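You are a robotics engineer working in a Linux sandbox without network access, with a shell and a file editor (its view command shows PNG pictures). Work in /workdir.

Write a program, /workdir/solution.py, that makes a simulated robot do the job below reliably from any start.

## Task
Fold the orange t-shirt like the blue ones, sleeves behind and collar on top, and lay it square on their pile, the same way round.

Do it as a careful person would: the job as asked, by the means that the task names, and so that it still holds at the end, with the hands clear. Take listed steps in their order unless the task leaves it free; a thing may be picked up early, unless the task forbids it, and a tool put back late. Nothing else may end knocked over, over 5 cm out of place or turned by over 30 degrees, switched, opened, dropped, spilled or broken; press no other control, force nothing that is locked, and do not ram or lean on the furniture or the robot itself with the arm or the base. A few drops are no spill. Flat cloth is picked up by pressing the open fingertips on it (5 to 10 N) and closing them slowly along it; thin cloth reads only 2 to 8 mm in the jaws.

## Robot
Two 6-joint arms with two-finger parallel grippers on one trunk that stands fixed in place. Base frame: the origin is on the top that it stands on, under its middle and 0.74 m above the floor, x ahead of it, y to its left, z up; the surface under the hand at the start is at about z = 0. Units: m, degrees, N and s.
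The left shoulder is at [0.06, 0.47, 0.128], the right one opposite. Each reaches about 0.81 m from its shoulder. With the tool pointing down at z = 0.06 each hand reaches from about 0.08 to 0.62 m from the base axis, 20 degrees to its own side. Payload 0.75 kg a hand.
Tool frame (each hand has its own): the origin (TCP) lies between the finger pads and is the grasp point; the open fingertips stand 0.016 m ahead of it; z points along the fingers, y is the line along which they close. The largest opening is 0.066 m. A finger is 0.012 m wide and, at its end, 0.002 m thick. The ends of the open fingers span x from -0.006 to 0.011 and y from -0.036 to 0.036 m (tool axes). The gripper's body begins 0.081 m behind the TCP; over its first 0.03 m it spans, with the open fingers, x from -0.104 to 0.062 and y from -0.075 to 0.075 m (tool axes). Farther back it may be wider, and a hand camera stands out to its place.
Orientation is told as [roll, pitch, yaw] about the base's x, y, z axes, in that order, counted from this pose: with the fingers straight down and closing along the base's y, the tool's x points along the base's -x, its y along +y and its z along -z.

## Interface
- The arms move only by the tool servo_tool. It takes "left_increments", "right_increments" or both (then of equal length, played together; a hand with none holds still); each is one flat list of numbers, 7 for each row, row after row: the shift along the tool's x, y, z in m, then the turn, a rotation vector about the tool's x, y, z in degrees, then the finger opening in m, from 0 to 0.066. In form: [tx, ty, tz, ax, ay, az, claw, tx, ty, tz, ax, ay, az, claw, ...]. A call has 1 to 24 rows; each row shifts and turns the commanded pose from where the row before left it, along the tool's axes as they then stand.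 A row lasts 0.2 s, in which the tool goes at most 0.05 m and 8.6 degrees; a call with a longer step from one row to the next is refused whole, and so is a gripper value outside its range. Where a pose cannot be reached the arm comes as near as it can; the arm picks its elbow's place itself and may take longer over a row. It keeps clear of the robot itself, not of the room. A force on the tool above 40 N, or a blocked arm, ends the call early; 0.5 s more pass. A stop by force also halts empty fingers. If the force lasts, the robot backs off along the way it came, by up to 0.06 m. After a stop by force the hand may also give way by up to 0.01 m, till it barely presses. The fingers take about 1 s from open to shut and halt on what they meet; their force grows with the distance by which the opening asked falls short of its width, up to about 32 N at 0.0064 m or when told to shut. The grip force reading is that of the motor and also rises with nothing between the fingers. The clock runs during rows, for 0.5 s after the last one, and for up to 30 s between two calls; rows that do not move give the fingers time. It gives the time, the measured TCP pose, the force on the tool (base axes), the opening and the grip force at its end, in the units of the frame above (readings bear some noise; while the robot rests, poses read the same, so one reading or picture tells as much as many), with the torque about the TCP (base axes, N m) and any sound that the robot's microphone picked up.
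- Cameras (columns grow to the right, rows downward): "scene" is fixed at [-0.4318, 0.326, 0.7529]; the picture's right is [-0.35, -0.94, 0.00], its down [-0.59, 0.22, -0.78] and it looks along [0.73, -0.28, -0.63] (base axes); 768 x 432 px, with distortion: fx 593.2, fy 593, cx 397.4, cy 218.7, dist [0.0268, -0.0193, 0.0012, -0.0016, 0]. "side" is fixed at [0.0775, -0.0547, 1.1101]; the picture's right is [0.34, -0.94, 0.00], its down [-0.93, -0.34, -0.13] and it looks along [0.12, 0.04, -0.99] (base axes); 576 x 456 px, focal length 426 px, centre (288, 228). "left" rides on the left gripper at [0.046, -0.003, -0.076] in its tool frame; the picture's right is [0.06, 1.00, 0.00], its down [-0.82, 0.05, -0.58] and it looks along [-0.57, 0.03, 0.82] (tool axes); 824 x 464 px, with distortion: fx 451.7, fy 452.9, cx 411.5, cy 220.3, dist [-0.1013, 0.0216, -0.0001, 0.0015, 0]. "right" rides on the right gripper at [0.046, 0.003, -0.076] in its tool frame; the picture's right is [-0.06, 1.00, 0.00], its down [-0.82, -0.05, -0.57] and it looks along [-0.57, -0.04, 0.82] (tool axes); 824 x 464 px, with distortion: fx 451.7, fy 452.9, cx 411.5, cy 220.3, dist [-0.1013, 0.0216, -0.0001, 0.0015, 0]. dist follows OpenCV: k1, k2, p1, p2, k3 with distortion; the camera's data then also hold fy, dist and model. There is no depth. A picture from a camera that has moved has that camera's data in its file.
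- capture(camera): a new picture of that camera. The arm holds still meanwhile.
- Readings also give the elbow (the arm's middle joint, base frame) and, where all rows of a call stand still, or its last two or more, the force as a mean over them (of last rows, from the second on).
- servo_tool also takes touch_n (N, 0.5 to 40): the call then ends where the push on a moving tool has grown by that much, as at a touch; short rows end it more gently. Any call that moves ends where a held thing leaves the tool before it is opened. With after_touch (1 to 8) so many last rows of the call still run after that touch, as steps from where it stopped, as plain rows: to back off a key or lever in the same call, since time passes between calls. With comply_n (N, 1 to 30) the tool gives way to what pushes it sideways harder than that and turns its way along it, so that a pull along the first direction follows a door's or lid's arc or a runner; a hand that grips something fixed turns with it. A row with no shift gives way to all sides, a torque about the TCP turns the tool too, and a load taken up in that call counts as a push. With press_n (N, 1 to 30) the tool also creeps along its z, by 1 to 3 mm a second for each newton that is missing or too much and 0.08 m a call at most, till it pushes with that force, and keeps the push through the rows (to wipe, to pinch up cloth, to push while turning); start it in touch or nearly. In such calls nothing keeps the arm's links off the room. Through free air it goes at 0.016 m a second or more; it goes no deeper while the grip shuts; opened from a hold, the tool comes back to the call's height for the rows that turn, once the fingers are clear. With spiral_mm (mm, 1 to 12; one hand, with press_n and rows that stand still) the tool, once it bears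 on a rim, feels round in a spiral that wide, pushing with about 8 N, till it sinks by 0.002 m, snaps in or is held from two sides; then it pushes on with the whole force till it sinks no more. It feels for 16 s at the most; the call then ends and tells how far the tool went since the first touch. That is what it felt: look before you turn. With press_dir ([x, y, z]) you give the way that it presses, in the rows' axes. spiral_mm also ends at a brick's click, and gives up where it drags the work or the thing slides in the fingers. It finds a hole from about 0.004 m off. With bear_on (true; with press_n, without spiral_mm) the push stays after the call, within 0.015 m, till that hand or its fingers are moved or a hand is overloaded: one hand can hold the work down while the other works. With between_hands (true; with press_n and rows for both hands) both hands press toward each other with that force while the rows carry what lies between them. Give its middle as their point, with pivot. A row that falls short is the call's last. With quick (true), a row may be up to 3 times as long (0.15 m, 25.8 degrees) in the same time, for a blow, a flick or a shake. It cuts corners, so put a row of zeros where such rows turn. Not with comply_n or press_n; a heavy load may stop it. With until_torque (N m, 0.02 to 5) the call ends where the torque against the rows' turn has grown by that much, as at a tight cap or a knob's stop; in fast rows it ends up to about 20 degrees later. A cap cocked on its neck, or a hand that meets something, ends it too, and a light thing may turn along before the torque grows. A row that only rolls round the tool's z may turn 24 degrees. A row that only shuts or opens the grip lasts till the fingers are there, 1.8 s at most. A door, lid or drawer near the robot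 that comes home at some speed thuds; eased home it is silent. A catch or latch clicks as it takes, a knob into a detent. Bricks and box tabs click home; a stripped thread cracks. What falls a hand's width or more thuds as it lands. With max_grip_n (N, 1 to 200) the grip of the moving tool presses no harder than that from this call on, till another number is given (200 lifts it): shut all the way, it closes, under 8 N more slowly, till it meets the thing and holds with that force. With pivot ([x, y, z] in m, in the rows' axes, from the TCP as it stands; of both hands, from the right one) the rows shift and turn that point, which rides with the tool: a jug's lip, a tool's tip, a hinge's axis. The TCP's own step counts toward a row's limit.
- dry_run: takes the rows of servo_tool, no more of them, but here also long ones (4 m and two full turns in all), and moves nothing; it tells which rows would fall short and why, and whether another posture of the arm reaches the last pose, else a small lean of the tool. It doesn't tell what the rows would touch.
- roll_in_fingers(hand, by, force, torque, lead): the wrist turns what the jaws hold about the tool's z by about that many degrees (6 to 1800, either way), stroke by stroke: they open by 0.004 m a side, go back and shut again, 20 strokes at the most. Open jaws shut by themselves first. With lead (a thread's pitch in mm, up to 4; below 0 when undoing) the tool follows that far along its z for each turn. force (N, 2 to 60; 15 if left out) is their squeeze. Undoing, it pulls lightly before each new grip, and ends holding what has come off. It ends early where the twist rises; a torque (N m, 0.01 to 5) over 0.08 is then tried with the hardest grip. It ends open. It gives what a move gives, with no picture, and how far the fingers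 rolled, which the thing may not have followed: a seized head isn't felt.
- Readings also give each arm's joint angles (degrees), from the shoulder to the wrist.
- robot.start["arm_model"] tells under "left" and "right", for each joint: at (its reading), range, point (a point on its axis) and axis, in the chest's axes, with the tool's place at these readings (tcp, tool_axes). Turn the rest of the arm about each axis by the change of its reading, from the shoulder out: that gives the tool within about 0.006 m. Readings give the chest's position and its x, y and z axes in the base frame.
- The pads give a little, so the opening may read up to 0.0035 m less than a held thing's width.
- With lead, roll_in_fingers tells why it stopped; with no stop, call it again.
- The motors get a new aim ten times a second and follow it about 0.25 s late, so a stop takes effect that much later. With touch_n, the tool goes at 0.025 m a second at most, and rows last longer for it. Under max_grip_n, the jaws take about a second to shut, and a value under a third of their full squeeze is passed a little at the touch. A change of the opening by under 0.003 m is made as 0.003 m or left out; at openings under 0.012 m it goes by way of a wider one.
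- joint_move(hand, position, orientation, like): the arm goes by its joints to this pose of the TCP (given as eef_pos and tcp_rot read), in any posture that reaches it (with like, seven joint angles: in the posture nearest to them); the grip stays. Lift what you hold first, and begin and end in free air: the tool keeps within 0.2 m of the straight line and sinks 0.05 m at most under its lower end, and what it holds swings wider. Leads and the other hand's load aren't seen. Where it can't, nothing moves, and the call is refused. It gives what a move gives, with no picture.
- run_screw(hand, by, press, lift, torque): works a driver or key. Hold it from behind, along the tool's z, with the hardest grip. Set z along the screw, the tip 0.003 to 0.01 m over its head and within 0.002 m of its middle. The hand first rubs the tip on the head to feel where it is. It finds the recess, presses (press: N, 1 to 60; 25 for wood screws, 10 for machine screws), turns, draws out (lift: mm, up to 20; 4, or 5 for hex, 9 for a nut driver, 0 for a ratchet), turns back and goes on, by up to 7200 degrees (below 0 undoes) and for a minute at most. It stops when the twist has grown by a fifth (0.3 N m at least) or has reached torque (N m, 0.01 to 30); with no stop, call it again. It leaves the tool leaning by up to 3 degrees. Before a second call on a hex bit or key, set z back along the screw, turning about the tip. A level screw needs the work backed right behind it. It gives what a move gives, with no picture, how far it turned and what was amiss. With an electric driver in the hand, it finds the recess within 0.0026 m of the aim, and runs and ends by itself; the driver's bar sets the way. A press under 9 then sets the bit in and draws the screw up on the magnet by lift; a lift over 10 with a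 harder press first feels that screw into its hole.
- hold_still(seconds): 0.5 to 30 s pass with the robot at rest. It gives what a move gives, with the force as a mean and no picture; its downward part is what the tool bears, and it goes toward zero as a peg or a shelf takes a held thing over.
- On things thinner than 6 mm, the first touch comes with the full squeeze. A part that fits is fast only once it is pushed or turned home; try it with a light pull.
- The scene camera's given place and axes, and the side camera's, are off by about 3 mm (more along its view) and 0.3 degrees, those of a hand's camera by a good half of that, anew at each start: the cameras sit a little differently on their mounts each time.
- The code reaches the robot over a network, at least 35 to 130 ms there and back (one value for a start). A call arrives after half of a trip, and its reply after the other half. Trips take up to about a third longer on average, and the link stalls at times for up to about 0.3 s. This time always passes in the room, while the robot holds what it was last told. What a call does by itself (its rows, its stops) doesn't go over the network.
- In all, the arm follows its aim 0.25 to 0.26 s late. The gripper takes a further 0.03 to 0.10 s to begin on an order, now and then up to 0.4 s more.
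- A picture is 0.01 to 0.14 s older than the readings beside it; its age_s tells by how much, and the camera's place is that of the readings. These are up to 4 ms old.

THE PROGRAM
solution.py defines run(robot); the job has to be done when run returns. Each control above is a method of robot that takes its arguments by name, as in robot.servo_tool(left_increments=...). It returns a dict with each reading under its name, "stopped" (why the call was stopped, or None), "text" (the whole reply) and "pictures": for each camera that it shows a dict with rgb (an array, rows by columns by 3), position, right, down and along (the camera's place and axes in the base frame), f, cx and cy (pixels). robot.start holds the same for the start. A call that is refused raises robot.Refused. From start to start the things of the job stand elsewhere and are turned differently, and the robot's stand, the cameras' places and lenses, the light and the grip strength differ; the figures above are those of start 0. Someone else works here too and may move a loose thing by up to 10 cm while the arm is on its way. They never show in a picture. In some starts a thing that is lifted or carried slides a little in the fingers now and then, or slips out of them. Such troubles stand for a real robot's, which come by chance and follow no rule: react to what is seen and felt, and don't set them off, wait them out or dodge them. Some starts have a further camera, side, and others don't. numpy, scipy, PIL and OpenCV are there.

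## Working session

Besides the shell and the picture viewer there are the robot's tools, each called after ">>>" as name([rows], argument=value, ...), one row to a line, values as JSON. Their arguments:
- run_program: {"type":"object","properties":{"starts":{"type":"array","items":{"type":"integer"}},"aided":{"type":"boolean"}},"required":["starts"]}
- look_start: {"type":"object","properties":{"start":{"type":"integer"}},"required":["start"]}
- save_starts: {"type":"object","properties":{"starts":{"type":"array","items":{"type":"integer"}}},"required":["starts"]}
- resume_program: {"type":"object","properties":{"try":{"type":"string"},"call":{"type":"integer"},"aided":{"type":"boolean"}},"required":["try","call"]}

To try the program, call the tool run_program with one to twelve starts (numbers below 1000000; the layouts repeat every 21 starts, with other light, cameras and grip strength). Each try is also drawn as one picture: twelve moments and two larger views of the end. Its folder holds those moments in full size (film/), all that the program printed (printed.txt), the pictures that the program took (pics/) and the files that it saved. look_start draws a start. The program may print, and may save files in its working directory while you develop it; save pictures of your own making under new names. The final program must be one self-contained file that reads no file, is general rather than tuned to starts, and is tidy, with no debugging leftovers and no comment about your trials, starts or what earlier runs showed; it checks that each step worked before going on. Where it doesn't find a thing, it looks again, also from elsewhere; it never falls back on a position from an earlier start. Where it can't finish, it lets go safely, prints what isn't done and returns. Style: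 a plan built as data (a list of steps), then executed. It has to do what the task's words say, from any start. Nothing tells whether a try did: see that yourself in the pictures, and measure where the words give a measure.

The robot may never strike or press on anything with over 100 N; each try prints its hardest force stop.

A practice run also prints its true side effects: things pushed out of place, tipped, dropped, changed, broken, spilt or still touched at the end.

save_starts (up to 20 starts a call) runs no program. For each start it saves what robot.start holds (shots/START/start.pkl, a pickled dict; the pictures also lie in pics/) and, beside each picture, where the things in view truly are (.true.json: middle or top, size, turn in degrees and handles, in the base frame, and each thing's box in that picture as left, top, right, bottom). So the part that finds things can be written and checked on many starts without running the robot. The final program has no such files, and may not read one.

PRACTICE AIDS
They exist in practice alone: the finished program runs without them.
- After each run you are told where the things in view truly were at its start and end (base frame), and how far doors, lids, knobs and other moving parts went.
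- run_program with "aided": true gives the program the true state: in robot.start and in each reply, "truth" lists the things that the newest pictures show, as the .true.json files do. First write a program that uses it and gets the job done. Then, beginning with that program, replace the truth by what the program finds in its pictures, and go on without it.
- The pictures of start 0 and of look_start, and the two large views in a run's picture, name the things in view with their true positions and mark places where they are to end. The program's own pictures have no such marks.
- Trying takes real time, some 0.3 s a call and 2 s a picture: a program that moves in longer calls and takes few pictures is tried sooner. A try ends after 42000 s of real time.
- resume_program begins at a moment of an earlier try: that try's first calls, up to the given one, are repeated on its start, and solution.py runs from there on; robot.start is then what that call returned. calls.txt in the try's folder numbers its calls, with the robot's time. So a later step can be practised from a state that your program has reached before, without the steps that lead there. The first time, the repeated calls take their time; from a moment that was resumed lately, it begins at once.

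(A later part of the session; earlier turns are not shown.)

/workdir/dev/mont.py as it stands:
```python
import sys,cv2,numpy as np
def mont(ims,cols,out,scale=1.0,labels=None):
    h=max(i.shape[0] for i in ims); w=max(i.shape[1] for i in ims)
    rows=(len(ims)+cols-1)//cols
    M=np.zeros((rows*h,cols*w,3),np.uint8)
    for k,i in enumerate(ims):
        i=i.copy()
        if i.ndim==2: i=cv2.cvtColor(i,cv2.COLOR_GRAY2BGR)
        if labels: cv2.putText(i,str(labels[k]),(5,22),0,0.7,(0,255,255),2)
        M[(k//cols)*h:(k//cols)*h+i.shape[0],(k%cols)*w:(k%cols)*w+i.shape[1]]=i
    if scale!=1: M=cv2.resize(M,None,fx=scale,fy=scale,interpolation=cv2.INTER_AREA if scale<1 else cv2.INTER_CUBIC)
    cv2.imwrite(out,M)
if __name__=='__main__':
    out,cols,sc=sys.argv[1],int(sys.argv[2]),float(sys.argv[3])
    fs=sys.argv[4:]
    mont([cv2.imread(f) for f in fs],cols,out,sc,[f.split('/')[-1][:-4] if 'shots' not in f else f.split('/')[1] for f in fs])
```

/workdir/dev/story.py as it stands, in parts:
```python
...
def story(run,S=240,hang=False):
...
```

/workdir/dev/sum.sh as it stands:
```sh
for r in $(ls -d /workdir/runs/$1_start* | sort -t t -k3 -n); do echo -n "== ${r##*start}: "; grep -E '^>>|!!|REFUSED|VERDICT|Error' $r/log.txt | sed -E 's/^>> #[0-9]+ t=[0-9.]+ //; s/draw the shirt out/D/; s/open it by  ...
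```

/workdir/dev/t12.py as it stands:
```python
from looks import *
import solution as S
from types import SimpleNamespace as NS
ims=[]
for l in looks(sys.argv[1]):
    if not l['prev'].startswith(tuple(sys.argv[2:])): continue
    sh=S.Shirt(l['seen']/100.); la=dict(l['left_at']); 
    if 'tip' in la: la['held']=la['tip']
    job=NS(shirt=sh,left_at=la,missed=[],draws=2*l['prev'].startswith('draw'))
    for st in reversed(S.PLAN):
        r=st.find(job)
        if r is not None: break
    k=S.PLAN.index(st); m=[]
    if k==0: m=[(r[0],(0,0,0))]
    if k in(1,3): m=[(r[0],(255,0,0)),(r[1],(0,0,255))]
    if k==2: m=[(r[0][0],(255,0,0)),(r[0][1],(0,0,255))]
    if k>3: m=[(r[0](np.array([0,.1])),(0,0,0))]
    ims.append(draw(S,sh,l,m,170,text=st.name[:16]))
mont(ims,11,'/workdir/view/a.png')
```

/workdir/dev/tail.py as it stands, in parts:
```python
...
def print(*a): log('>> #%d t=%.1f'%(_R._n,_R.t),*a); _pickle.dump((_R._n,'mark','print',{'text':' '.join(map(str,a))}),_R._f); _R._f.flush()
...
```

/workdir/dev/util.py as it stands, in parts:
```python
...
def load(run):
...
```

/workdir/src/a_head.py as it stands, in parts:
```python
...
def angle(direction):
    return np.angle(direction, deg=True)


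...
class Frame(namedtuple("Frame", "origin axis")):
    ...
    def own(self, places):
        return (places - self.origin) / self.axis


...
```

>>> run_program(starts=[33,34,35,36,37,38,39,40,41,42,47,49], aided=true)

```text
start 33: the program ran to its end; ended at 296 s after 224 calls; force stops 0; side effects: none; picture: runs/038_start33/film.png
truly, at the start (base frame, m): orange t-shirt middle [0.187, 0.094, 0.028], its own corners (two of the hem, then the upper outer ends) [[0.145, 0.065, 0.002], [0.167, 0.123, 0.002], [0.129, 0.144, 0.01], [0.2, 0.027, 0.001]], the middle of its top edge [0.247, 0.113, 0.015], 20% lying open; shallow washing basket middle [0.43, 0.6, 0.03], turned -90.0 degrees; folded blue t-shirt middle [0.071, -0.226, 0.031], turned -111.0 degrees
truly, at the end (base frame, m): orange t-shirt middle [0.358, 0.139, 0.014], its own corners (two of the hem, then the upper outer ends) [[0.423, 0.365, 0.01], [0.264, 0.163, 0.03], [0.509, 0.025, 0.043], [0.162, 0.156, 0.003]], the middle of its top edge [0.371, 0.021, 0.011], 39% lying open; shallow washing basket middle [0.43, 0.6, 0.03], turned -90.0 degrees

start 34: the program ran to its end; ended at 322 s after 220 calls; force stops 0; side effects: none; picture: runs/038_start34/film.png
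truly, at the start (base frame, m): orange t-shirt middle [0.134, 0.122, 0.028], its own corners (two of the hem, then the upper outer ends) [[0.088, 0.099, 0.002], [0.118, 0.153, 0.002], [0.083, 0.179, 0.01], [0.137, 0.053, 0.001]], the middle of its top edge [0.196, 0.132, 0.015], 20% lying open; folded blue t-shirt middle [0.179, -0.214, 0.031], turned -117.0 degrees; folded blue t-shirt middle [0.177, -0.205, 0.01], turned -120.0 degrees; shallow washing basket middle [0.43, 0.65, 0.03], turned -90.0 degrees
truly, at the end (base frame, m): orange t-shirt middle [0.378, 0.041, 0.017], its own corners (two of the hem, then the upper outer ends) [[0.45, 0.081, 0.033], [0.503, -0.045, 0.021], [0.35, 0.171, 0.001], [0.383, 0.153, 0.001]], the middle of its top edge [0.204, 0.068, 0.01], 33% lying open; shallow washing basket middle [0.43, 0.65, 0.03], turned -90.0 degrees; folded blue t-shirt middle [0.179, -0.214, 0.031], turned -117.0 degrees

start 35: the program ran to its end; ended at 252 s after 186 calls; force stops 0; side effects: none; picture: runs/038_start35/film.png
truly, at the start (base frame, m): orange t-shirt middle [0.112, 0.142, 0.028], its own corners (two of the hem, then the upper outer ends) [[0.091, 0.095, 0.002], [0.08, 0.155, 0.002], [0.037, 0.154, 0.01], [0.159, 0.091, 0.001]], the middle of its top edge [0.154, 0.189, 0.016], 20% lying open; shallow washing basket middle [0.43, 0.6, 0.03], turned -90.0 degrees; folded blue t-shirt middle [0.151, -0.202, 0.031], turned -63.0 degrees; folded blue t-shirt middle [0.147, -0.204, 0.01], turned -65.0 degrees
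truly, at the end (base frame, m): orange t-shirt middle [0.357, 0.193, 0.008], its own corners (two of the hem, then the upper outer ends) [[0.389, 0.066, 0.006], [0.364, -0.028, 0.002], [0.217, 0.163, 0.012], [0.499, 0.368, 0.027]], the middle of its top edge [0.284, 0.356, 0.002], 71% lying open; shallow washing basket middle [0.43, 0.6, 0.03], turned -90.0 degrees

start 36: the program ran to its end; ended at 312 s after 218 calls; force stops 0; side effects: none; picture: runs/038_start36/film.png
truly, at the start (base frame, m): orange t-shirt middle [0.167, 0.049, 0.028], its own corners (two of the hem, then the upper outer ends) [[0.124, 0.02, 0.002], [0.145, 0.077, 0.002], [0.107, 0.098, 0.01], [0.18, -0.018, 0.001]], the middle of its top edge [0.226, 0.069, 0.016], 20% lying open; folded blue t-shirt middle [0.165, -0.236, 0.031], turned -86.0 degrees; folded blue t-shirt middle [0.166, -0.231, 0.01], turned -89.0 degrees; shallow washing basket middle [0.43, 0.6, 0.03], turned -90.0 degrees
truly, at the end (base frame, m): orange t-shirt middle [0.373, 0.162, 0.017], its own corners (two of the hem, then the upper outer ends) [[0.487, 0.041, 0.011], [0.348, 0.011, 0.013], [0.352, 0.331, 0.003], [0.26, 0.147, 0.001]], the middle of its top edge [0.4, 0.328, 0.022], 38% lying open; shallow washing basket middle [0.43, 0.6, 0.03], turned -90.0 degrees; folded blue t-shirt middle [0.165, -0.236, 0.031], turned -86.0 degrees; folded blue t-shirt middle [0.166, -0.231, 0.01], turned -89.0 degrees

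start 37: the program ran to its end; ended at 327 s after 220 calls; force stops 0; side effects: none; picture: runs/038_start37/film.png
truly, at the start (base frame, m): orange t-shirt middle [0.173, 0.164, 0.028], its own corners (two of the hem, then the upper outer ends) [[0.125, 0.145, 0.002], [0.159, 0.196, 0.002], [0.127, 0.225, 0.01], [0.171, 0.095, 0.001]], the middle of its top edge [0.235, 0.169, 0.015], 20% lying open; shallow washing basket middle [0.48, 0.65, 0.03], turned -90.0 degrees; folded blue t-shirt middle [0.151, -0.214, 0.031], turned -59.0 degrees; folded blue t-shirt middle [0.147, -0.216, 0.01], turned -62.0 degrees
truly, at the end (base frame, m): orange t-shirt middle [0.378, 0.166, 0.015], its own corners (two of the hem, then the upper outer ends) [[0.453, 0.056, 0.005], [0.435, 0.051, 0.015], [0.29, 0.258, 0.001], [0.314, 0.188, 0.003]], the middle of its top edge [0.41, 0.331, 0.014], 40% lying open; shallow washing basket middle [0.48, 0.65, 0.03], turned -90.0 degrees; folded blue t-shirt middle [0.151, -0.214, 0.031], turned -59.0 degrees

start 38: the program ran to its end; ended at 350 s after 254 calls; force stops 0; side effects: none; picture: runs/038_start38/film.png
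truly, at the start (base frame, m): orange t-shirt middle [0.182, 0.132, 0.028], its own corners (two of the hem, then the upper outer ends) [[0.144, 0.097, 0.002], [0.157, 0.157, 0.002], [0.117, 0.172, 0.01], [0.205, 0.067, 0.001]], the middle of its top edge [0.238, 0.159, 0.016], 20% lying open; shallow washing basket middle [0.43, 0.6, 0.03], turned -90.0 degrees; folded blue t-shirt middle [0.108, -0.205, 0.031], turned -82.0 degrees; folded blue t-shirt middle [0.108, -0.197, 0.01], turned -85.0 degrees
truly, at the end (base frame, m): orange t-shirt middle [0.345, 0.095, 0.017], its own corners (two of the hem, then the upper outer ends) [[0.472, 0.033, 0.018], [0.428, 0.082, 0.017], [0.269, 0.219, 0.01], [0.299, 0.088, 0.001]], the middle of its top edge [0.302, 0.133, 0.002], 35% lying open; shallow washing basket middle [0.43, 0.6, 0.03], turned -90.0 degrees

start 39: the program ran to its end; ended at 311 s after 220 calls; force stops 0; side effects: none; picture: runs/038_start39/film.png
truly, at the start (base frame, m): orange t-shirt middle [0.245, 0.071, 0.028], its own corners (two of the hem, then the upper outer ends) [[0.212, 0.032, 0.002], [0.218, 0.093, 0.002], [0.176, 0.104, 0.01], [0.276, 0.01, 0.001]], the middle of its top edge [0.298, 0.105, 0.016], 20% lying open; folded blue t-shirt middle [0.22, -0.255, 0.031], turned -105.0 degrees; folded blue t-shirt middle [0.219, -0.252, 0.01], turned -108.0 degrees
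truly, at the end (base frame, m): orange t-shirt middle [0.218, -0.228, 0.058], its own corners (two of the hem, then the upper outer ends) [[0.275, -0.242, 0.054], [0.299, -0.251, 0.043], [0.278, -0.217, 0.043], [0.239, -0.228, 0.068]], the middle of its top edge [0.332, -0.255, 0.058], 26% lying open; shallow washing basket middle [0.48, 0.55, 0.03], turned -90.0 degrees; folded blue t-shirt middle [0.22, -0.255, 0.031], turned -105.0 degrees; folded blue t-shirt middle [0.219, -0.252, 0.01], turned -108.0 degrees

start 40: the program ran to its end; ended at 313 s after 218 calls; force stops 0; side effects: none; picture: runs/038_start40/film.png
truly, at the start (base frame, m): orange t-shirt middle [0.213, 0.08, 0.028], its own corners (two of the hem, then the upper outer ends) [[0.17, 0.053, 0.002], [0.194, 0.11, 0.002], [0.157, 0.133, 0.01], [0.224, 0.012, 0.001]], the middle of its top edge [0.274, 0.096, 0.016], 20% lying open; folded blue t-shirt middle [0.266, -0.271, 0.031], turned -73.0 degrees; folded blue t-shirt middle [0.264, -0.264, 0.01], turned -76.0 degrees
truly, at the end (base frame, m): orange t-shirt middle [0.237, -0.267, 0.057], its own corners (two of the hem, then the upper outer ends) [[0.316, -0.228, 0.045], [0.273, -0.23, 0.052], [0.254, -0.207, 0.043], [0.25, -0.268, 0.058]], the middle of its top edge [0.349, -0.231, 0.066], 27% lying open; shallow washing basket middle [0.48, 0.55, 0.03], turned -90.0 degrees; folded blue t-shirt middle [0.267, -0.266, 0.031], turned -73.0 degrees; folded blue t-shirt middle [0.265, -0.259, 0.01], turned -76.0 degrees

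start 41: the program ran to its end; ended at 248 s after 177 calls; force stops 0; side effects: none; picture: runs/038_start41/film.png
truly, at the start (base frame, m): orange t-shirt middle [0.228, 0.053, 0.028], its own corners (two of the hem, then the upper outer ends) [[0.183, 0.027, 0.002], [0.21, 0.083, 0.002], [0.174, 0.107, 0.01], [0.236, -0.016, 0.001]], the middle of its top edge [0.289, 0.066, 0.015], 20% lying open; folded blue t-shirt middle [0.222, -0.246, 0.031], turned -81.0 degrees; folded blue t-shirt middle [0.222, -0.237, 0.01], turned -84.0 degrees
truly, at the end (base frame, m): orange t-shirt middle [0.328, 0.1, 0.015], its own corners (two of the hem, then the upper outer ends) [[0.352, 0.087, 0.002], [0.479, -0.057, 0.032], [0.409, 0.201, 0.008], [0.262, 0.185, 0.013]], the middle of its top edge [0.248, 0.236, 0.007], 41% lying open; shallow washing basket middle [0.48, 0.55, 0.03], turned -90.0 degrees; folded blue t-shirt middle [0.222, -0.246, 0.031], turned -81.0 degrees; folded blue t-shirt middle [0.222, -0.237, 0.01], turned -84.0 degrees

start 42: the program ran to its end; ended at 291 s after 233 calls; force stops 0; side effects: none; picture: runs/038_start42/film.png
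truly, at the start (base frame, m): orange t-shirt middle [0.158, 0.187, 0.028], its own corners (two of the hem, then the upper outer ends) [[0.125, 0.147, 0.002], [0.131, 0.208, 0.002], [0.089, 0.219, 0.01], [0.189, 0.125, 0.001]], the middle of its top edge [0.211, 0.22, 0.016], 20% lying open; folded blue t-shirt middle [0.259, -0.218, 0.031], turned -107.0 degrees; folded blue t-shirt middle [0.258, -0.214, 0.01], turned -109.0 degrees; shallow washing basket middle [0.48, 0.65, 0.03], turned -90.0 degrees
truly, at the end (base frame, m): orange t-shirt middle [0.396, 0.138, 0.013], its own corners (two of the hem, then the upper outer ends) [[0.473, 0.347, 0.024], [0.434, 0.133, 0.027], [0.237, 0.116, 0.008], [0.394, 0.066, 0.02]], the middle of its top edge [0.355, -0.013, 0.006], 41% lying open; shallow washing basket middle [0.48, 0.65, 0.03], turned -90.0 degrees; folded blue t-shirt middle [0.259, -0.218, 0.031], turned -107.0 degrees; folded blue t-shirt middle [0.258, -0.214, 0.01], turned -109.0 degrees

start 47: the program ran to its end; ended at 312 s after 215 calls; force stops 0; side effects: none; picture: runs/038_start47/film.png
truly, at the start (base frame, m): orange t-shirt middle [0.237, 0.173, 0.028], its own corners (two of the hem, then the upper outer ends) [[0.193, 0.146, 0.002], [0.218, 0.202, 0.002], [0.182, 0.226, 0.01], [0.246, 0.104, 0.001]], the middle of its top edge [0.298, 0.187, 0.016], 20% lying open; folded blue t-shirt middle [0.24, -0.265, 0.031], turned -90.0 degrees; folded blue t-shirt middle [0.239, -0.263, 0.01], turned -92.0 degrees; shallow washing basket middle [0.48, 0.65, 0.03], turned -90.0 degrees
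truly, at the end (base frame, m): orange t-shirt middle [0.365, 0.152, 0.016], its own corners (two of the hem, then the upper outer ends) [[0.494, 0.04, 0.002], [0.431, -0.003, 0.008], [0.259, 0.298, 0.002], [0.22, 0.159, 0.002]], the middle of its top edge [0.391, 0.325, 0.029], 39% lying open; shallow washing basket middle [0.48, 0.65, 0.03], turned -90.0 degrees; folded blue t-shirt middle [0.24, -0.265, 0.031], turned -89.0 degrees; folded blue t-shirt middle [0.239, -0.262, 0.01], turned -92.0 degrees

start 49: the program ran to its end; ended at 276 s after 203 calls; force stops 0; side effects: none; picture: runs/038_start49/film.png
truly, at the start (base frame, m): orange t-shirt middle [0.158, 0.177, 0.028], its own corners (two of the hem, then the upper outer ends) [[0.121, 0.141, 0.002], [0.133, 0.201, 0.002], [0.092, 0.215, 0.01], [0.183, 0.112, 0.001]], the middle of its top edge [0.214, 0.205, 0.015], 20% lying open; shallow washing basket middle [0.48, 0.65, 0.03], turned -90.0 degrees; folded blue t-shirt middle [0.24, -0.138, 0.031], turned -64.0 degrees; folded blue t-shirt middle [0.237, -0.138, 0.01], turned -66.0 degrees
truly, at the end (base frame, m): orange t-shirt middle [0.37, 0.204, 0.005], its own corners (two of the hem, then the upper outer ends) [[0.317, -0.034, 0.03], [0.431, 0.036, 0.002], [0.499, 0.303, 0.03], [0.138, 0.231, 0.001]], the middle of its top edge [0.324, 0.398, 0.002], 83% lying open; shallow washing basket middle [0.48, 0.65, 0.03], turned -90.0 degrees
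```

```bash
cd /workdir; bash dev/sum.sh 038; python3 dev/pack.py view/b.png '038*'; cat > dev/story2.py <<'E'
"""story2.py out.png size run-number start... : one row of looks a start"""
from story import *
S=int(sys.argv[2]); rows=[story('/workdir/runs/%s_start%s'%(sys.argv[3],s),S) for s in sys.argv[4:]]
rows=[r[1:] for r in rows]; n=min(11,max(map(len,rows)))
mont(sum([r+[r[0]*0]*(-len(r)%n) for r in rows],[]),n,sys.argv[1])
E
python3 dev/story2.py view/a.png 168 038 33 34 35 36 37 38 39 40 41 42 47 49
```

```text
== 33: D E S P S S D D E D E NOT t=296.0 real=3509
== 34: D E S (dry l other) (dry l other) D E S P H Z VERDICT True D D NOT t=321.3 real=3903
== 35: D E S D E S S   the place to pinch is out of reach S   the place to pinch is out of reach D E S NOT t=251.8 real=3210
== 36: D E D E S P H Z VERDICT True D D E NOT t=312.2 real=3711
== 37: D E D E S P H Z VERDICT False D D E NOT t=326.6 real=3878
== 38: D E S D E S P H Z VERDICT True D D NOT t=350.2 real=3730
== 39: D E S D E D E S P H Z VERDICT False NOT t=310.4 real=3780
== 40: D E S D E D E S P H Z VERDICT True NOT t=313.2 real=3798
== 41: D E S S   the place to pinch is out of reach S   the place to pinch is out of reach D D E D E D NOT t=247.9 real=2917
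== 42: D E S S   !! #67 servo_tool: left hand out of reach, approached as far as the arm can: row 11 (row 11: the arm would m   !! #78 servo_tool: left hand out of reach, approached as far as the arm can: row 3 (row 3: the arm would mee   a place was out of reach   !! #81 servo_tool: right hand out of reach, approached as far as the arm can: row 1 (row 1: the arm would me   while letting go: a place was out of reach   !! #83 servo_tool: right hand out of reach, approached as far as the arm can: row 1 (row 1: the arm would me   while letting go: a place was out of reach   !! #85 servo_tool: right hand out of reach, approached as far as the arm can: row 1 (row 1: the arm would me   while letting go: a place was out of reach   !! #87 servo_tool: right hand out of reach, approached as far as the arm can: row 1 (row 1: the arm would me   while letting go: a place was out of reach D E S S D E S NOT t=291.1 real=3464
== 47: D E D E S P H Z VERDICT False D D E NOT t=312.0 real=3749
== 49: D E S D E D E S (dry l other) P S P   the place to pinch is out of reach NOT t=275.3 real=3447
34 #183 ('top', 0.076, 'open', 0.27) b [[105, 106, 106, 106, 107], [-80, -79, -77, -71, -64]] a [[112, 107, 111, 117, 119], [-102, -98, -97, -94, -53]] box (107, -80) (121, -109)
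36 #162 ('top', 0.083, 'open', 0.27) b [[95, 97, 92, 88, 87], [-93, -93, -89, -82, -76]] a [[95, 98, 98, 107, 105], [-115, -117, -118, -119, -88]] box (97, -94) (113, -121)
37 #164 ('top', 0.091, 'open', 0.31) b [[101, 104, 107, 111, 115], [-78, -69, -63, -54, -54]] a [[111, 121, 118, 119, 110], [-126, -132, -137, -147, 43]] box (115, -85) (123, -148)
38 #215 ('top', 0.08, 'open', 0.28) b [[109, 113, 118, 122, 123], [-80, -78, -72, -65, -57]] a [[117, 117, 115, 112, 105], [-95, -96, -101, -98, -21]] box (123, -81) (122, -102)
39 #220 ('top', 0.09, 'open', 0.26) b [[115, 119, 115, 114, 114], [-62, -64, -60, -49, -43]] a [[102, 101, 117, 122, 0], [-114, -114, -110, -81, 0]] box (119, -64) (122, -115)
40 #218 ('top', 0.088, 'open', 0.27) b [[80, 97, 99, 98, 95], [-67, -74, -74, -77, -81]] a [[84, 81, 93, 101, 82], [-128, -135, -139, -134, -107]] box (104, -81) (105, -142)
47 #160 ('top', 0.098, 'open', 0.28) b [[96, 90, 96, 104, 113], [-51, -59, -57, -52, -54]] a [[102, 107, 121, 131, 0], [-119, -143, -151, -154, 0]] box (118, -61) (134, -156)
```

View /workdir/view/a.png

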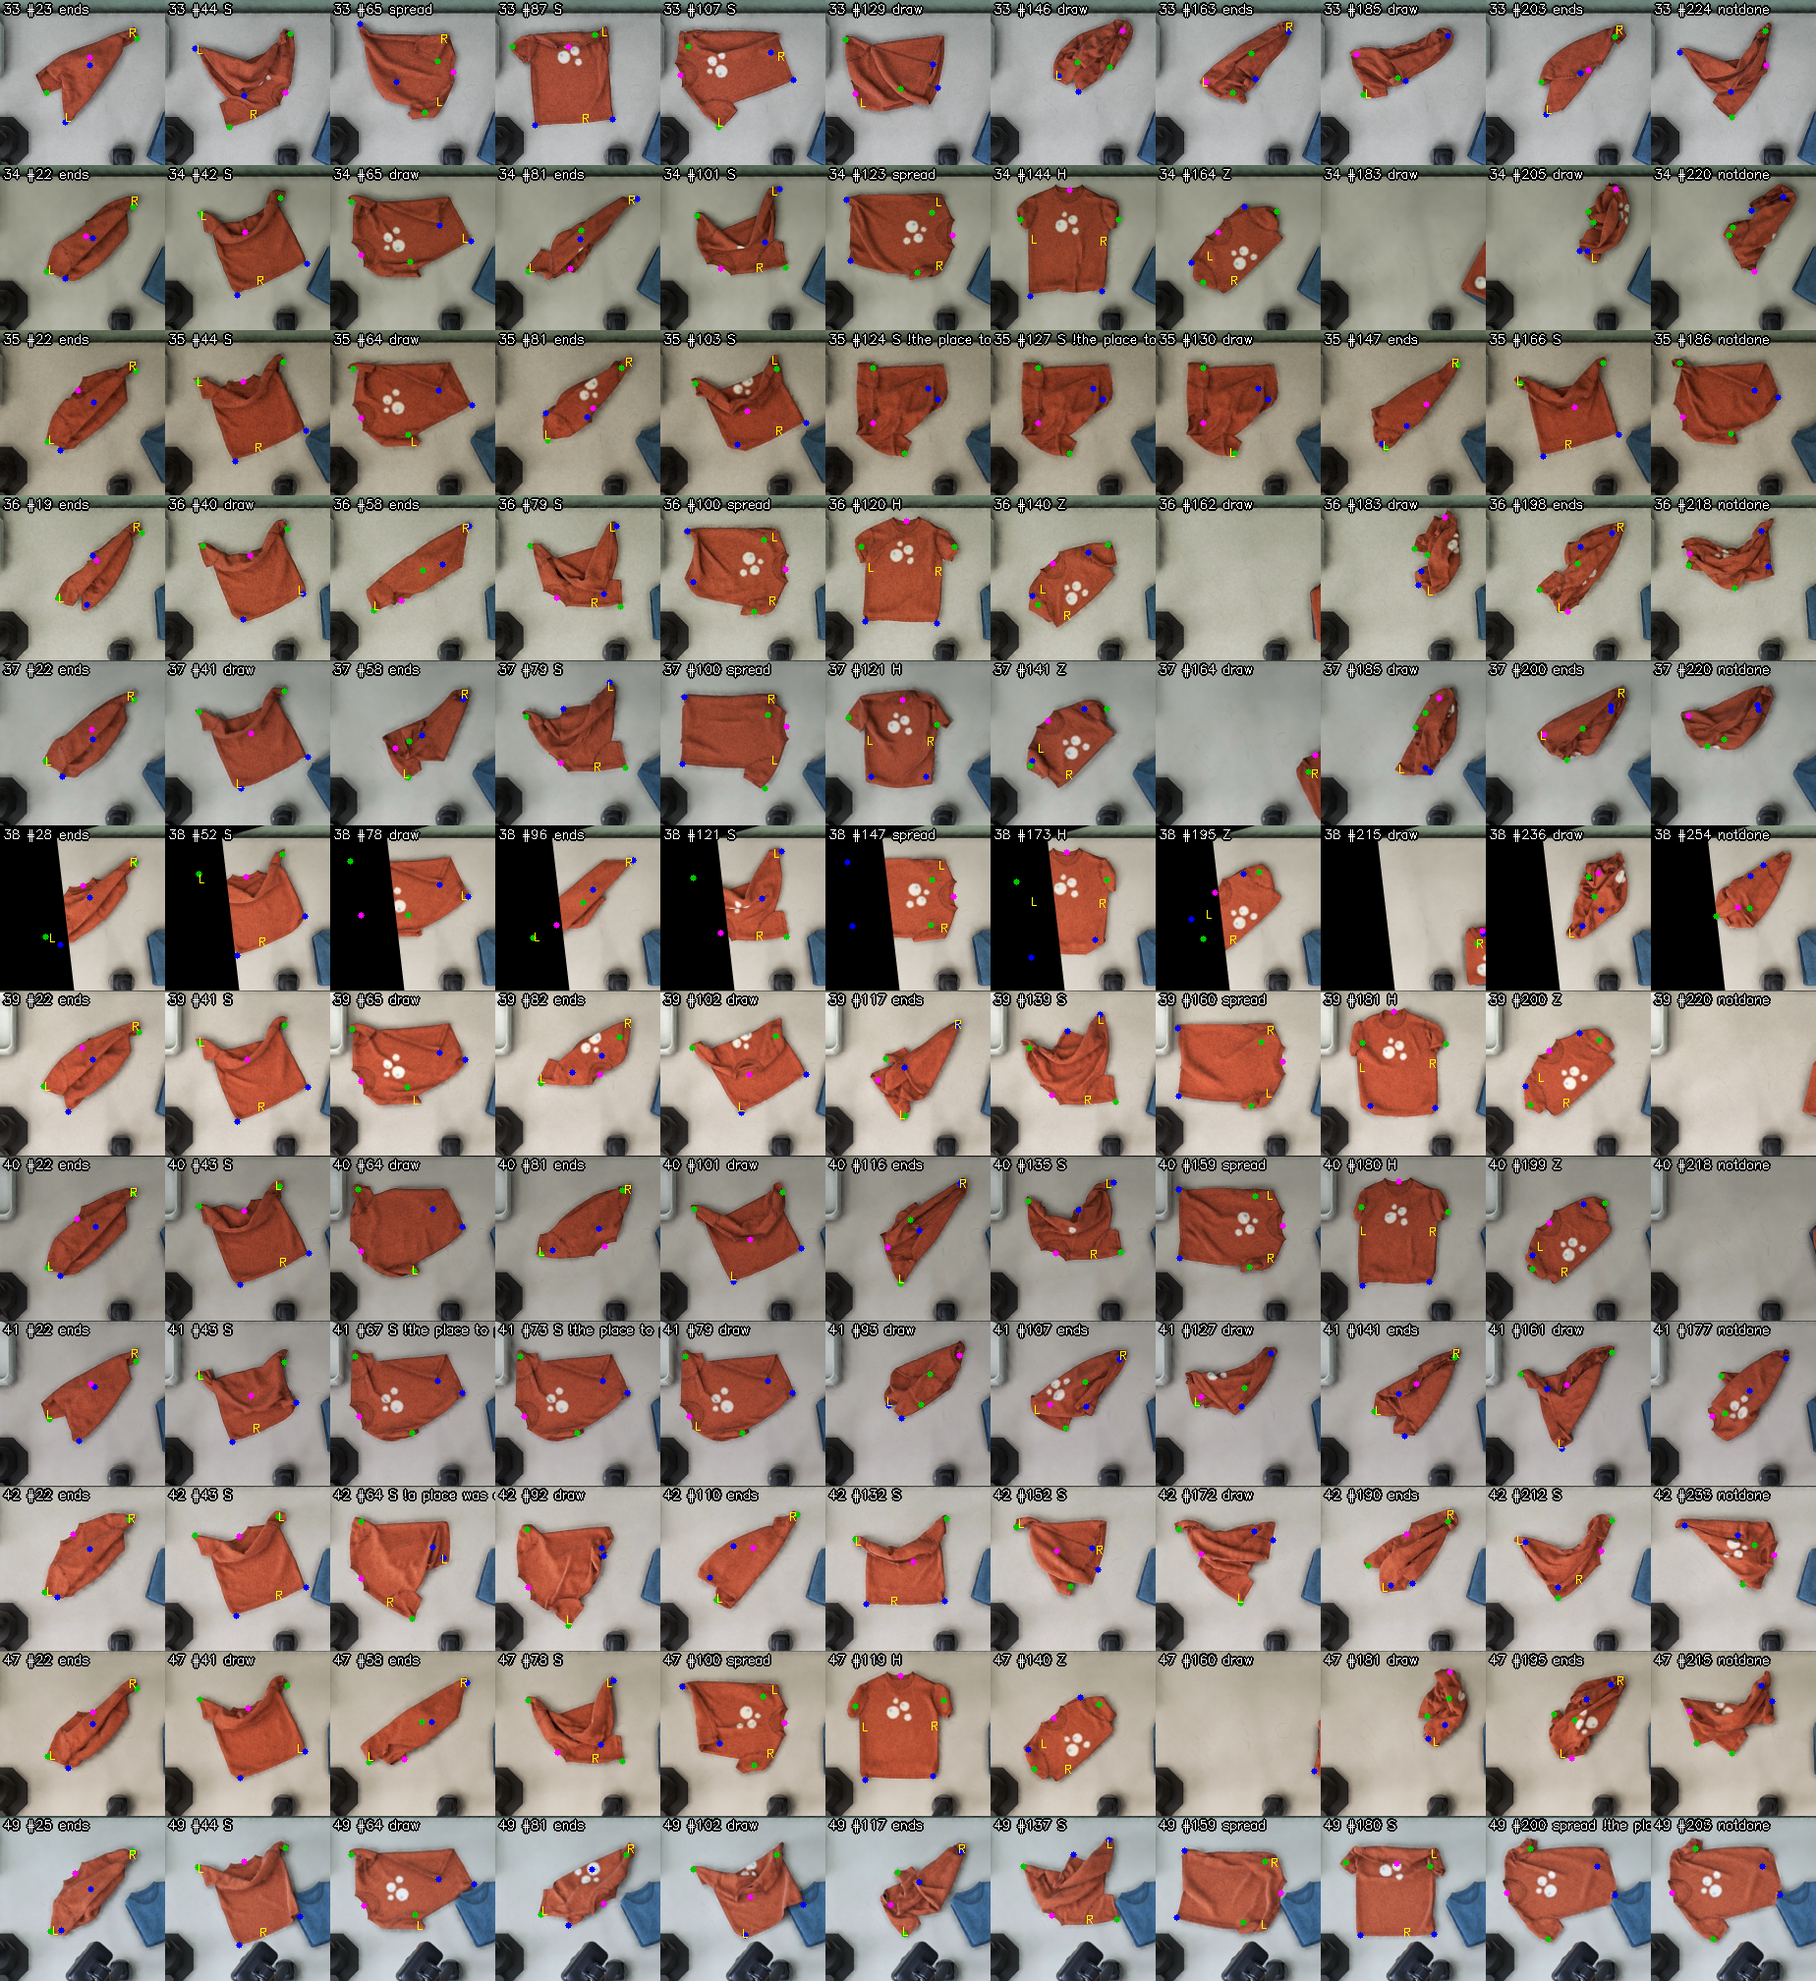

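View /workdir/view/b.png

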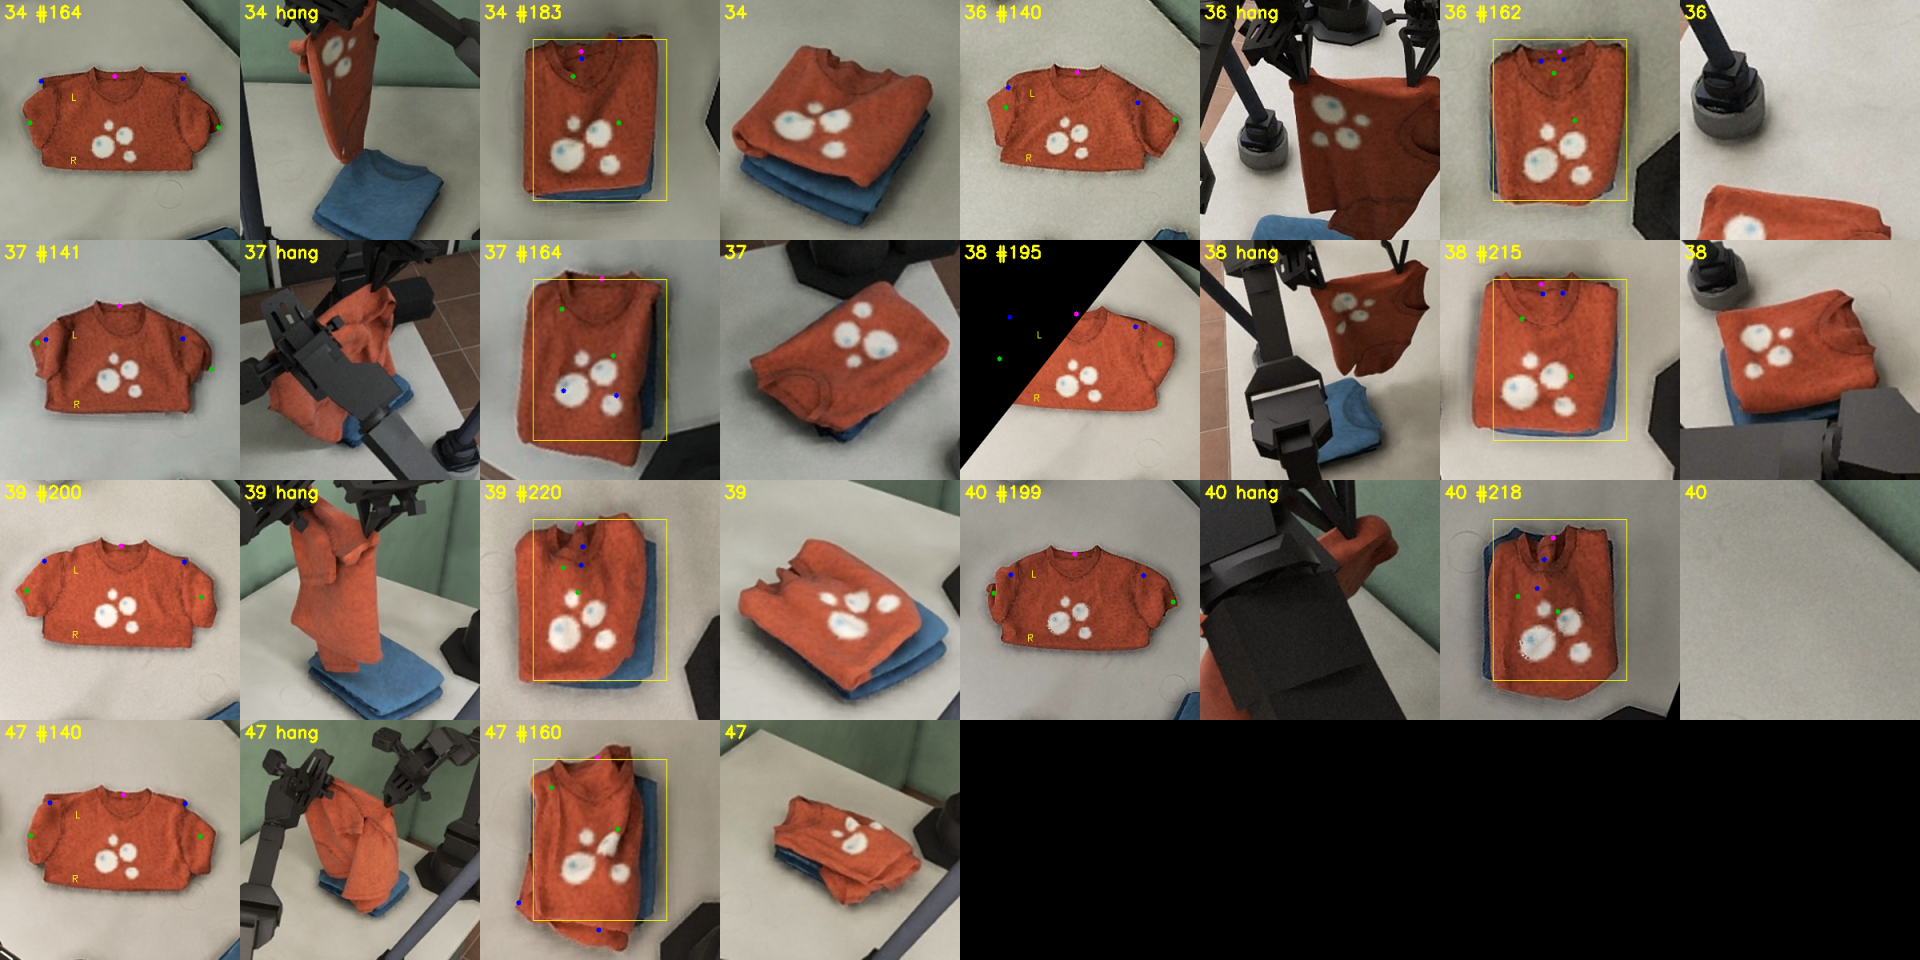

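```bash
cd /workdir; cat > dev/zlog.py <<'E'
"""zlog.py run-glob: the Z step's readings in the true pile frame"""
import sys,glob; sys.path.insert(0,'/workdir/dev'); sys.path.insert(0,'/workdir')
from util import *
from scipy.spatial.transform import Rotation as Rot
R0=np.diag([-1.,1,-1]); mm=lambda z:'(%4d %4d)'%(round(1000*z.real),round(1000*z.imag))
for run in [x for a in sys.argv[1:] for x in sorted(glob.glob('/workdir/runs/'+a))]:
    z=False; P=None
    for n,name,kw,d in load(run):
        if name=='mark' and kw=='look':
            p=d['pile_now']; o,ax=d['pile']; P=(p['centre'][0]+1j*p['centre'][1],np.exp(1j*np.radians(p['yaw']+90))) if p else (o,ax); own=lambda q:(q[0]+1j*q[1]-P[0])/P[1]; t=d['truth_now']
            est='pile %s %d est err %s %.1f'%(mm(P[0]),np.angle(P[1],deg=True),mm((o-P[0])/P[1]),np.angle(ax/P[1],deg=True))
            if z and t: print('   end: centre',mm(own(t['centre'])),'neck',mm(own(t['neck'])),'corners',[mm(own(c)) for c in t['own_corners']],'top',t['top_z']); z=False
        if name=='mark' and kw=='print' and d['text'].startswith('lay it on'): z=True; print(run.split('/')[-1],n,est); k=0
        if z and name=='servo_tool' and 'left_increments' in kw and 'right_increments' in kw and kw['left_increments'][-1]==0:
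            s=''
            for h in('left','right'):
                tip=np.array(d[h+'_eef_pos'])+Rot.from_euler('xyz',d[h+'_tcp_rot'],degrees=True).as_matrix()@R0@[.0025,0,.016]
                s+='  %s %s z%4d op %.1f g%4.1f'%(h[0],mm(own(tip)),1000*tip[2],1000*d[h+'_opening'],d[h+'_gripper_force'])
            print('   #%d'%n,s)
E
python3 dev/zlog.py '038*'; grep -h -A12 'lay it on' runs/038_start47/log.txt | cut -c1-170
```

```text
038_start34 164 pile ( 179 -214) -26 est err (   3    3) -0.3
   #173   l (-133  463) z   4 op 6.7 g18.0  r (-184  338) z   7 op 6.4 g17.3
   #174   l (-144  465) z  14 op 6.4 g16.8  r (-182  331) z  13 op 6.2 g16.3
   #175   l (  70   92) z 360 op 5.0 g33.5  r ( -74  109) z 360 op 5.3 g32.6
   #177   l (  55   81) z  63 op 4.8 g32.8  r ( -94   83) z  65 op 5.3 g33.3
   end: centre (  -1   12) neck (  98   26) corners ['(  87   25)', '( 114  -28)', '(  62   38)', '(  -4  -27)'] top 0.076
038_start36 140 pile ( 165 -236) 4 est err (   1   -2) -0.5
   #151   l ( 126  500) z   2 op 4.7 g30.4  r (  18  426) z  10 op 4.1 g30.3
   #152   l ( 117  507) z  13 op 4.5 g30.5  r (  17  416) z  10 op 4.0 g30.1
   #153   l ( 120   89) z 357 op 4.1 g29.9  r ( -19   99) z 362 op 3.8 g29.4
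   #155   l (  43   55) z  65 op 4.0 g29.9  r ( -97   46) z  79 op 3.8 g30.4
   #156   l (  44   81) z  51 op 4.0 g29.9  r ( -97   80) z  65 op 3.8 g30.6
   end: centre (  -9   -3) neck (  97    0) corners ['(  83   26)', '(  86   -5)', '(  67    8)', '(   0  -21)'] top 0.083
038_start37 141 pile ( 151 -214) 31 est err (   6    0) -1.3
   #150   l ( 358  349) z   5 op 6.0 g 7.3  r ( 220  316) z   6 op 4.5 g29.4
   #151   l ( 354  358) z  16 op 5.0 g 3.9  r ( 214  310) z   8 op 4.4 g29.1
   #152   l ( 175   42) z 363 op 4.8 g 3.8  r (  17   49) z 360 op 4.4 g29.0
   #154   l (  67   -8) z 122 op 4.5 g 3.5  r ( -95  -19) z 139 op 4.4 g29.3
   #155   l (  66   84) z  53 op 3.2 g29.3  r ( -97   84) z  65 op 4.4 g29.0
   end: centre ( -34   11) neck ( 115   -3) corners ['( -51  -23)', '( -44   52)', '(  72   54)', '(   6  -19)'] top 0.091
038_start38 195 pile ( 108 -205) 8 est err (   5    7) -1.5
   #204   l ( 235  439) z   5 op 5.4 g33.7  r ( 120  367) z   7 op 5.6 g22.1
   #205   l ( 229  446) z  16 op 5.3 g33.4  r ( 118  360) z  11 op 5.4 g21.6
   #206   l ( 190   85) z 359 op 5.3 g33.7  r (  43  100) z 355 op 5.3 g21.1
   #208   l (  60   10) z 111 op 4.9 g32.9  r ( -90    0) z 132 op 5.3 g20.4
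   #209   l (  60   87) z  58 op 5.1 g32.9  r ( -91   94) z  75 op 5.1 g20.4
   end: centre (   0   24) neck ( 108   27) corners ['(  93   24)', '(  95   -4)', '(  58   53)', '( -23  -15)'] top 0.08
038_start39 200 pile ( 220 -255) -14 est err (  -2   11) -1.1
   #210   l ( -71  509) z   4 op 5.0 g26.1  r (-146  392) z   6 op 4.8 g25.5
   #211   l ( -83  513) z  16 op 4.8 g25.9  r (-145  386) z  11 op 4.6 g26.2
   #212   l (  62   99) z 360 op 4.1 g25.6  r ( -79  120) z 358 op 4.3 g26.0
   #214   l (  45   85) z  58 op 3.8 g26.0  r (-102   90) z  66 op 4.3 g26.1
   end: centre (  -9   26) neck ( 108   29) corners ['(  50   27)', '(  75   24)', '(  46   52)', '(  11   31)'] top 0.09
038_start40 199 pile ( 266 -271) 17 est err (  -4    0) -0.5
   #208   l ( 157  508) z   6 op 8.0 g 5.9  r (  35  455) z   9 op 5.3 g23.2
   #209   l ( 151  515) z  19 op 4.2 g23.3  r (  32  449) z  20 op 4.9 g22.9
   #210   l (  65   97) z 357 op 4.2 g22.5  r ( -79  103) z 361 op 4.9 g22.4
   #212   l (  42   82) z  53 op 4.2 g23.6  r (-102   82) z  63 op 4.6 g22.4
   end: centre ( -29    8) neck (  89    9) corners ['(  58   22)', '(  16   33)', '(   5   60)', '( -17    3)'] top 0.088
038_start47 140 pile ( 240 -265) 0 est err (  -4    0) 1.6
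   #150   l (  21  525) z   5 op 3.7 g32.9  r ( -88  440) z   7 op 2.6 g21.0
   #151   l (  11  533) z  15 op 3.5 g33.4  r ( -88  433) z   7 op 2.6 g20.9
   #152   l (  66   99) z 362 op 3.3 g33.3  r ( -87  101) z 359 op 2.4 g20.6
   #154   l (  44   81) z  48 op 3.1 g33.2  r (-109   77) z  65 op 2.4 g20.2
   end: centre ( -32   14) neck ( 116    4) corners ['(-128    1)', '( -89  116)', '(  74   69)', '(  16  -25)'] top 0.098
>> #140 t=199.0 lay it on the pile with the sleeves behind
    shift (-2-2j) agree 0.98
    shift (-6-4j) agree 0.97
#149 t=207.6 real=2441 grips top 0.027 open 0.52
    press #149 t=207.6 left [0.261 0.262 0.005] [ -0. -17.  87.] err [ 4. -1. 11.] F [0.9, 2.2, 22.2] op 0.0392 1.4
    press #149 t=207.6 right [0.155 0.175 0.009] [ 26. -20. -34.] err [ 3.  0. 10.] F [0.2, 11.3, 8.6] op 0.0477 0.1
    hold #152 t=215.3 left [ 0.306 -0.166  0.362] [ 66. -16.  65.] err [-4. -2.  0.] F [-3.6, 5.7, 0.8] op 0.0033 33.3
    hold #152 t=215.3 right [ 0.153 -0.164  0.359] [  7. -25. -72.] err [ 2.  4. -3.] F [3.0, 7.6, 5.0] op 0.0024 20.6
#153 t=215.3 real=2621 hang top 0.381 open 0.14
    hold #154 t=221.0 left [ 0.284 -0.184  0.049] [ 35. -21.  63.] err [-12.  -1. -13.] F [9.8, -23.8, -0.2] op 0.0031 33.2
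    hold #154 t=221.0 right [ 0.131 -0.188  0.065] [ -6. -28. -79.] err [ 0. -6.  0.] F [2.3, -8.5, 0.1] op 0.0024 20.2
#155 t=221.0 real=2769 hang top 0.098 open 0.27
#160 t=226.4 real=2829 look top 0.098 open 0.28
```

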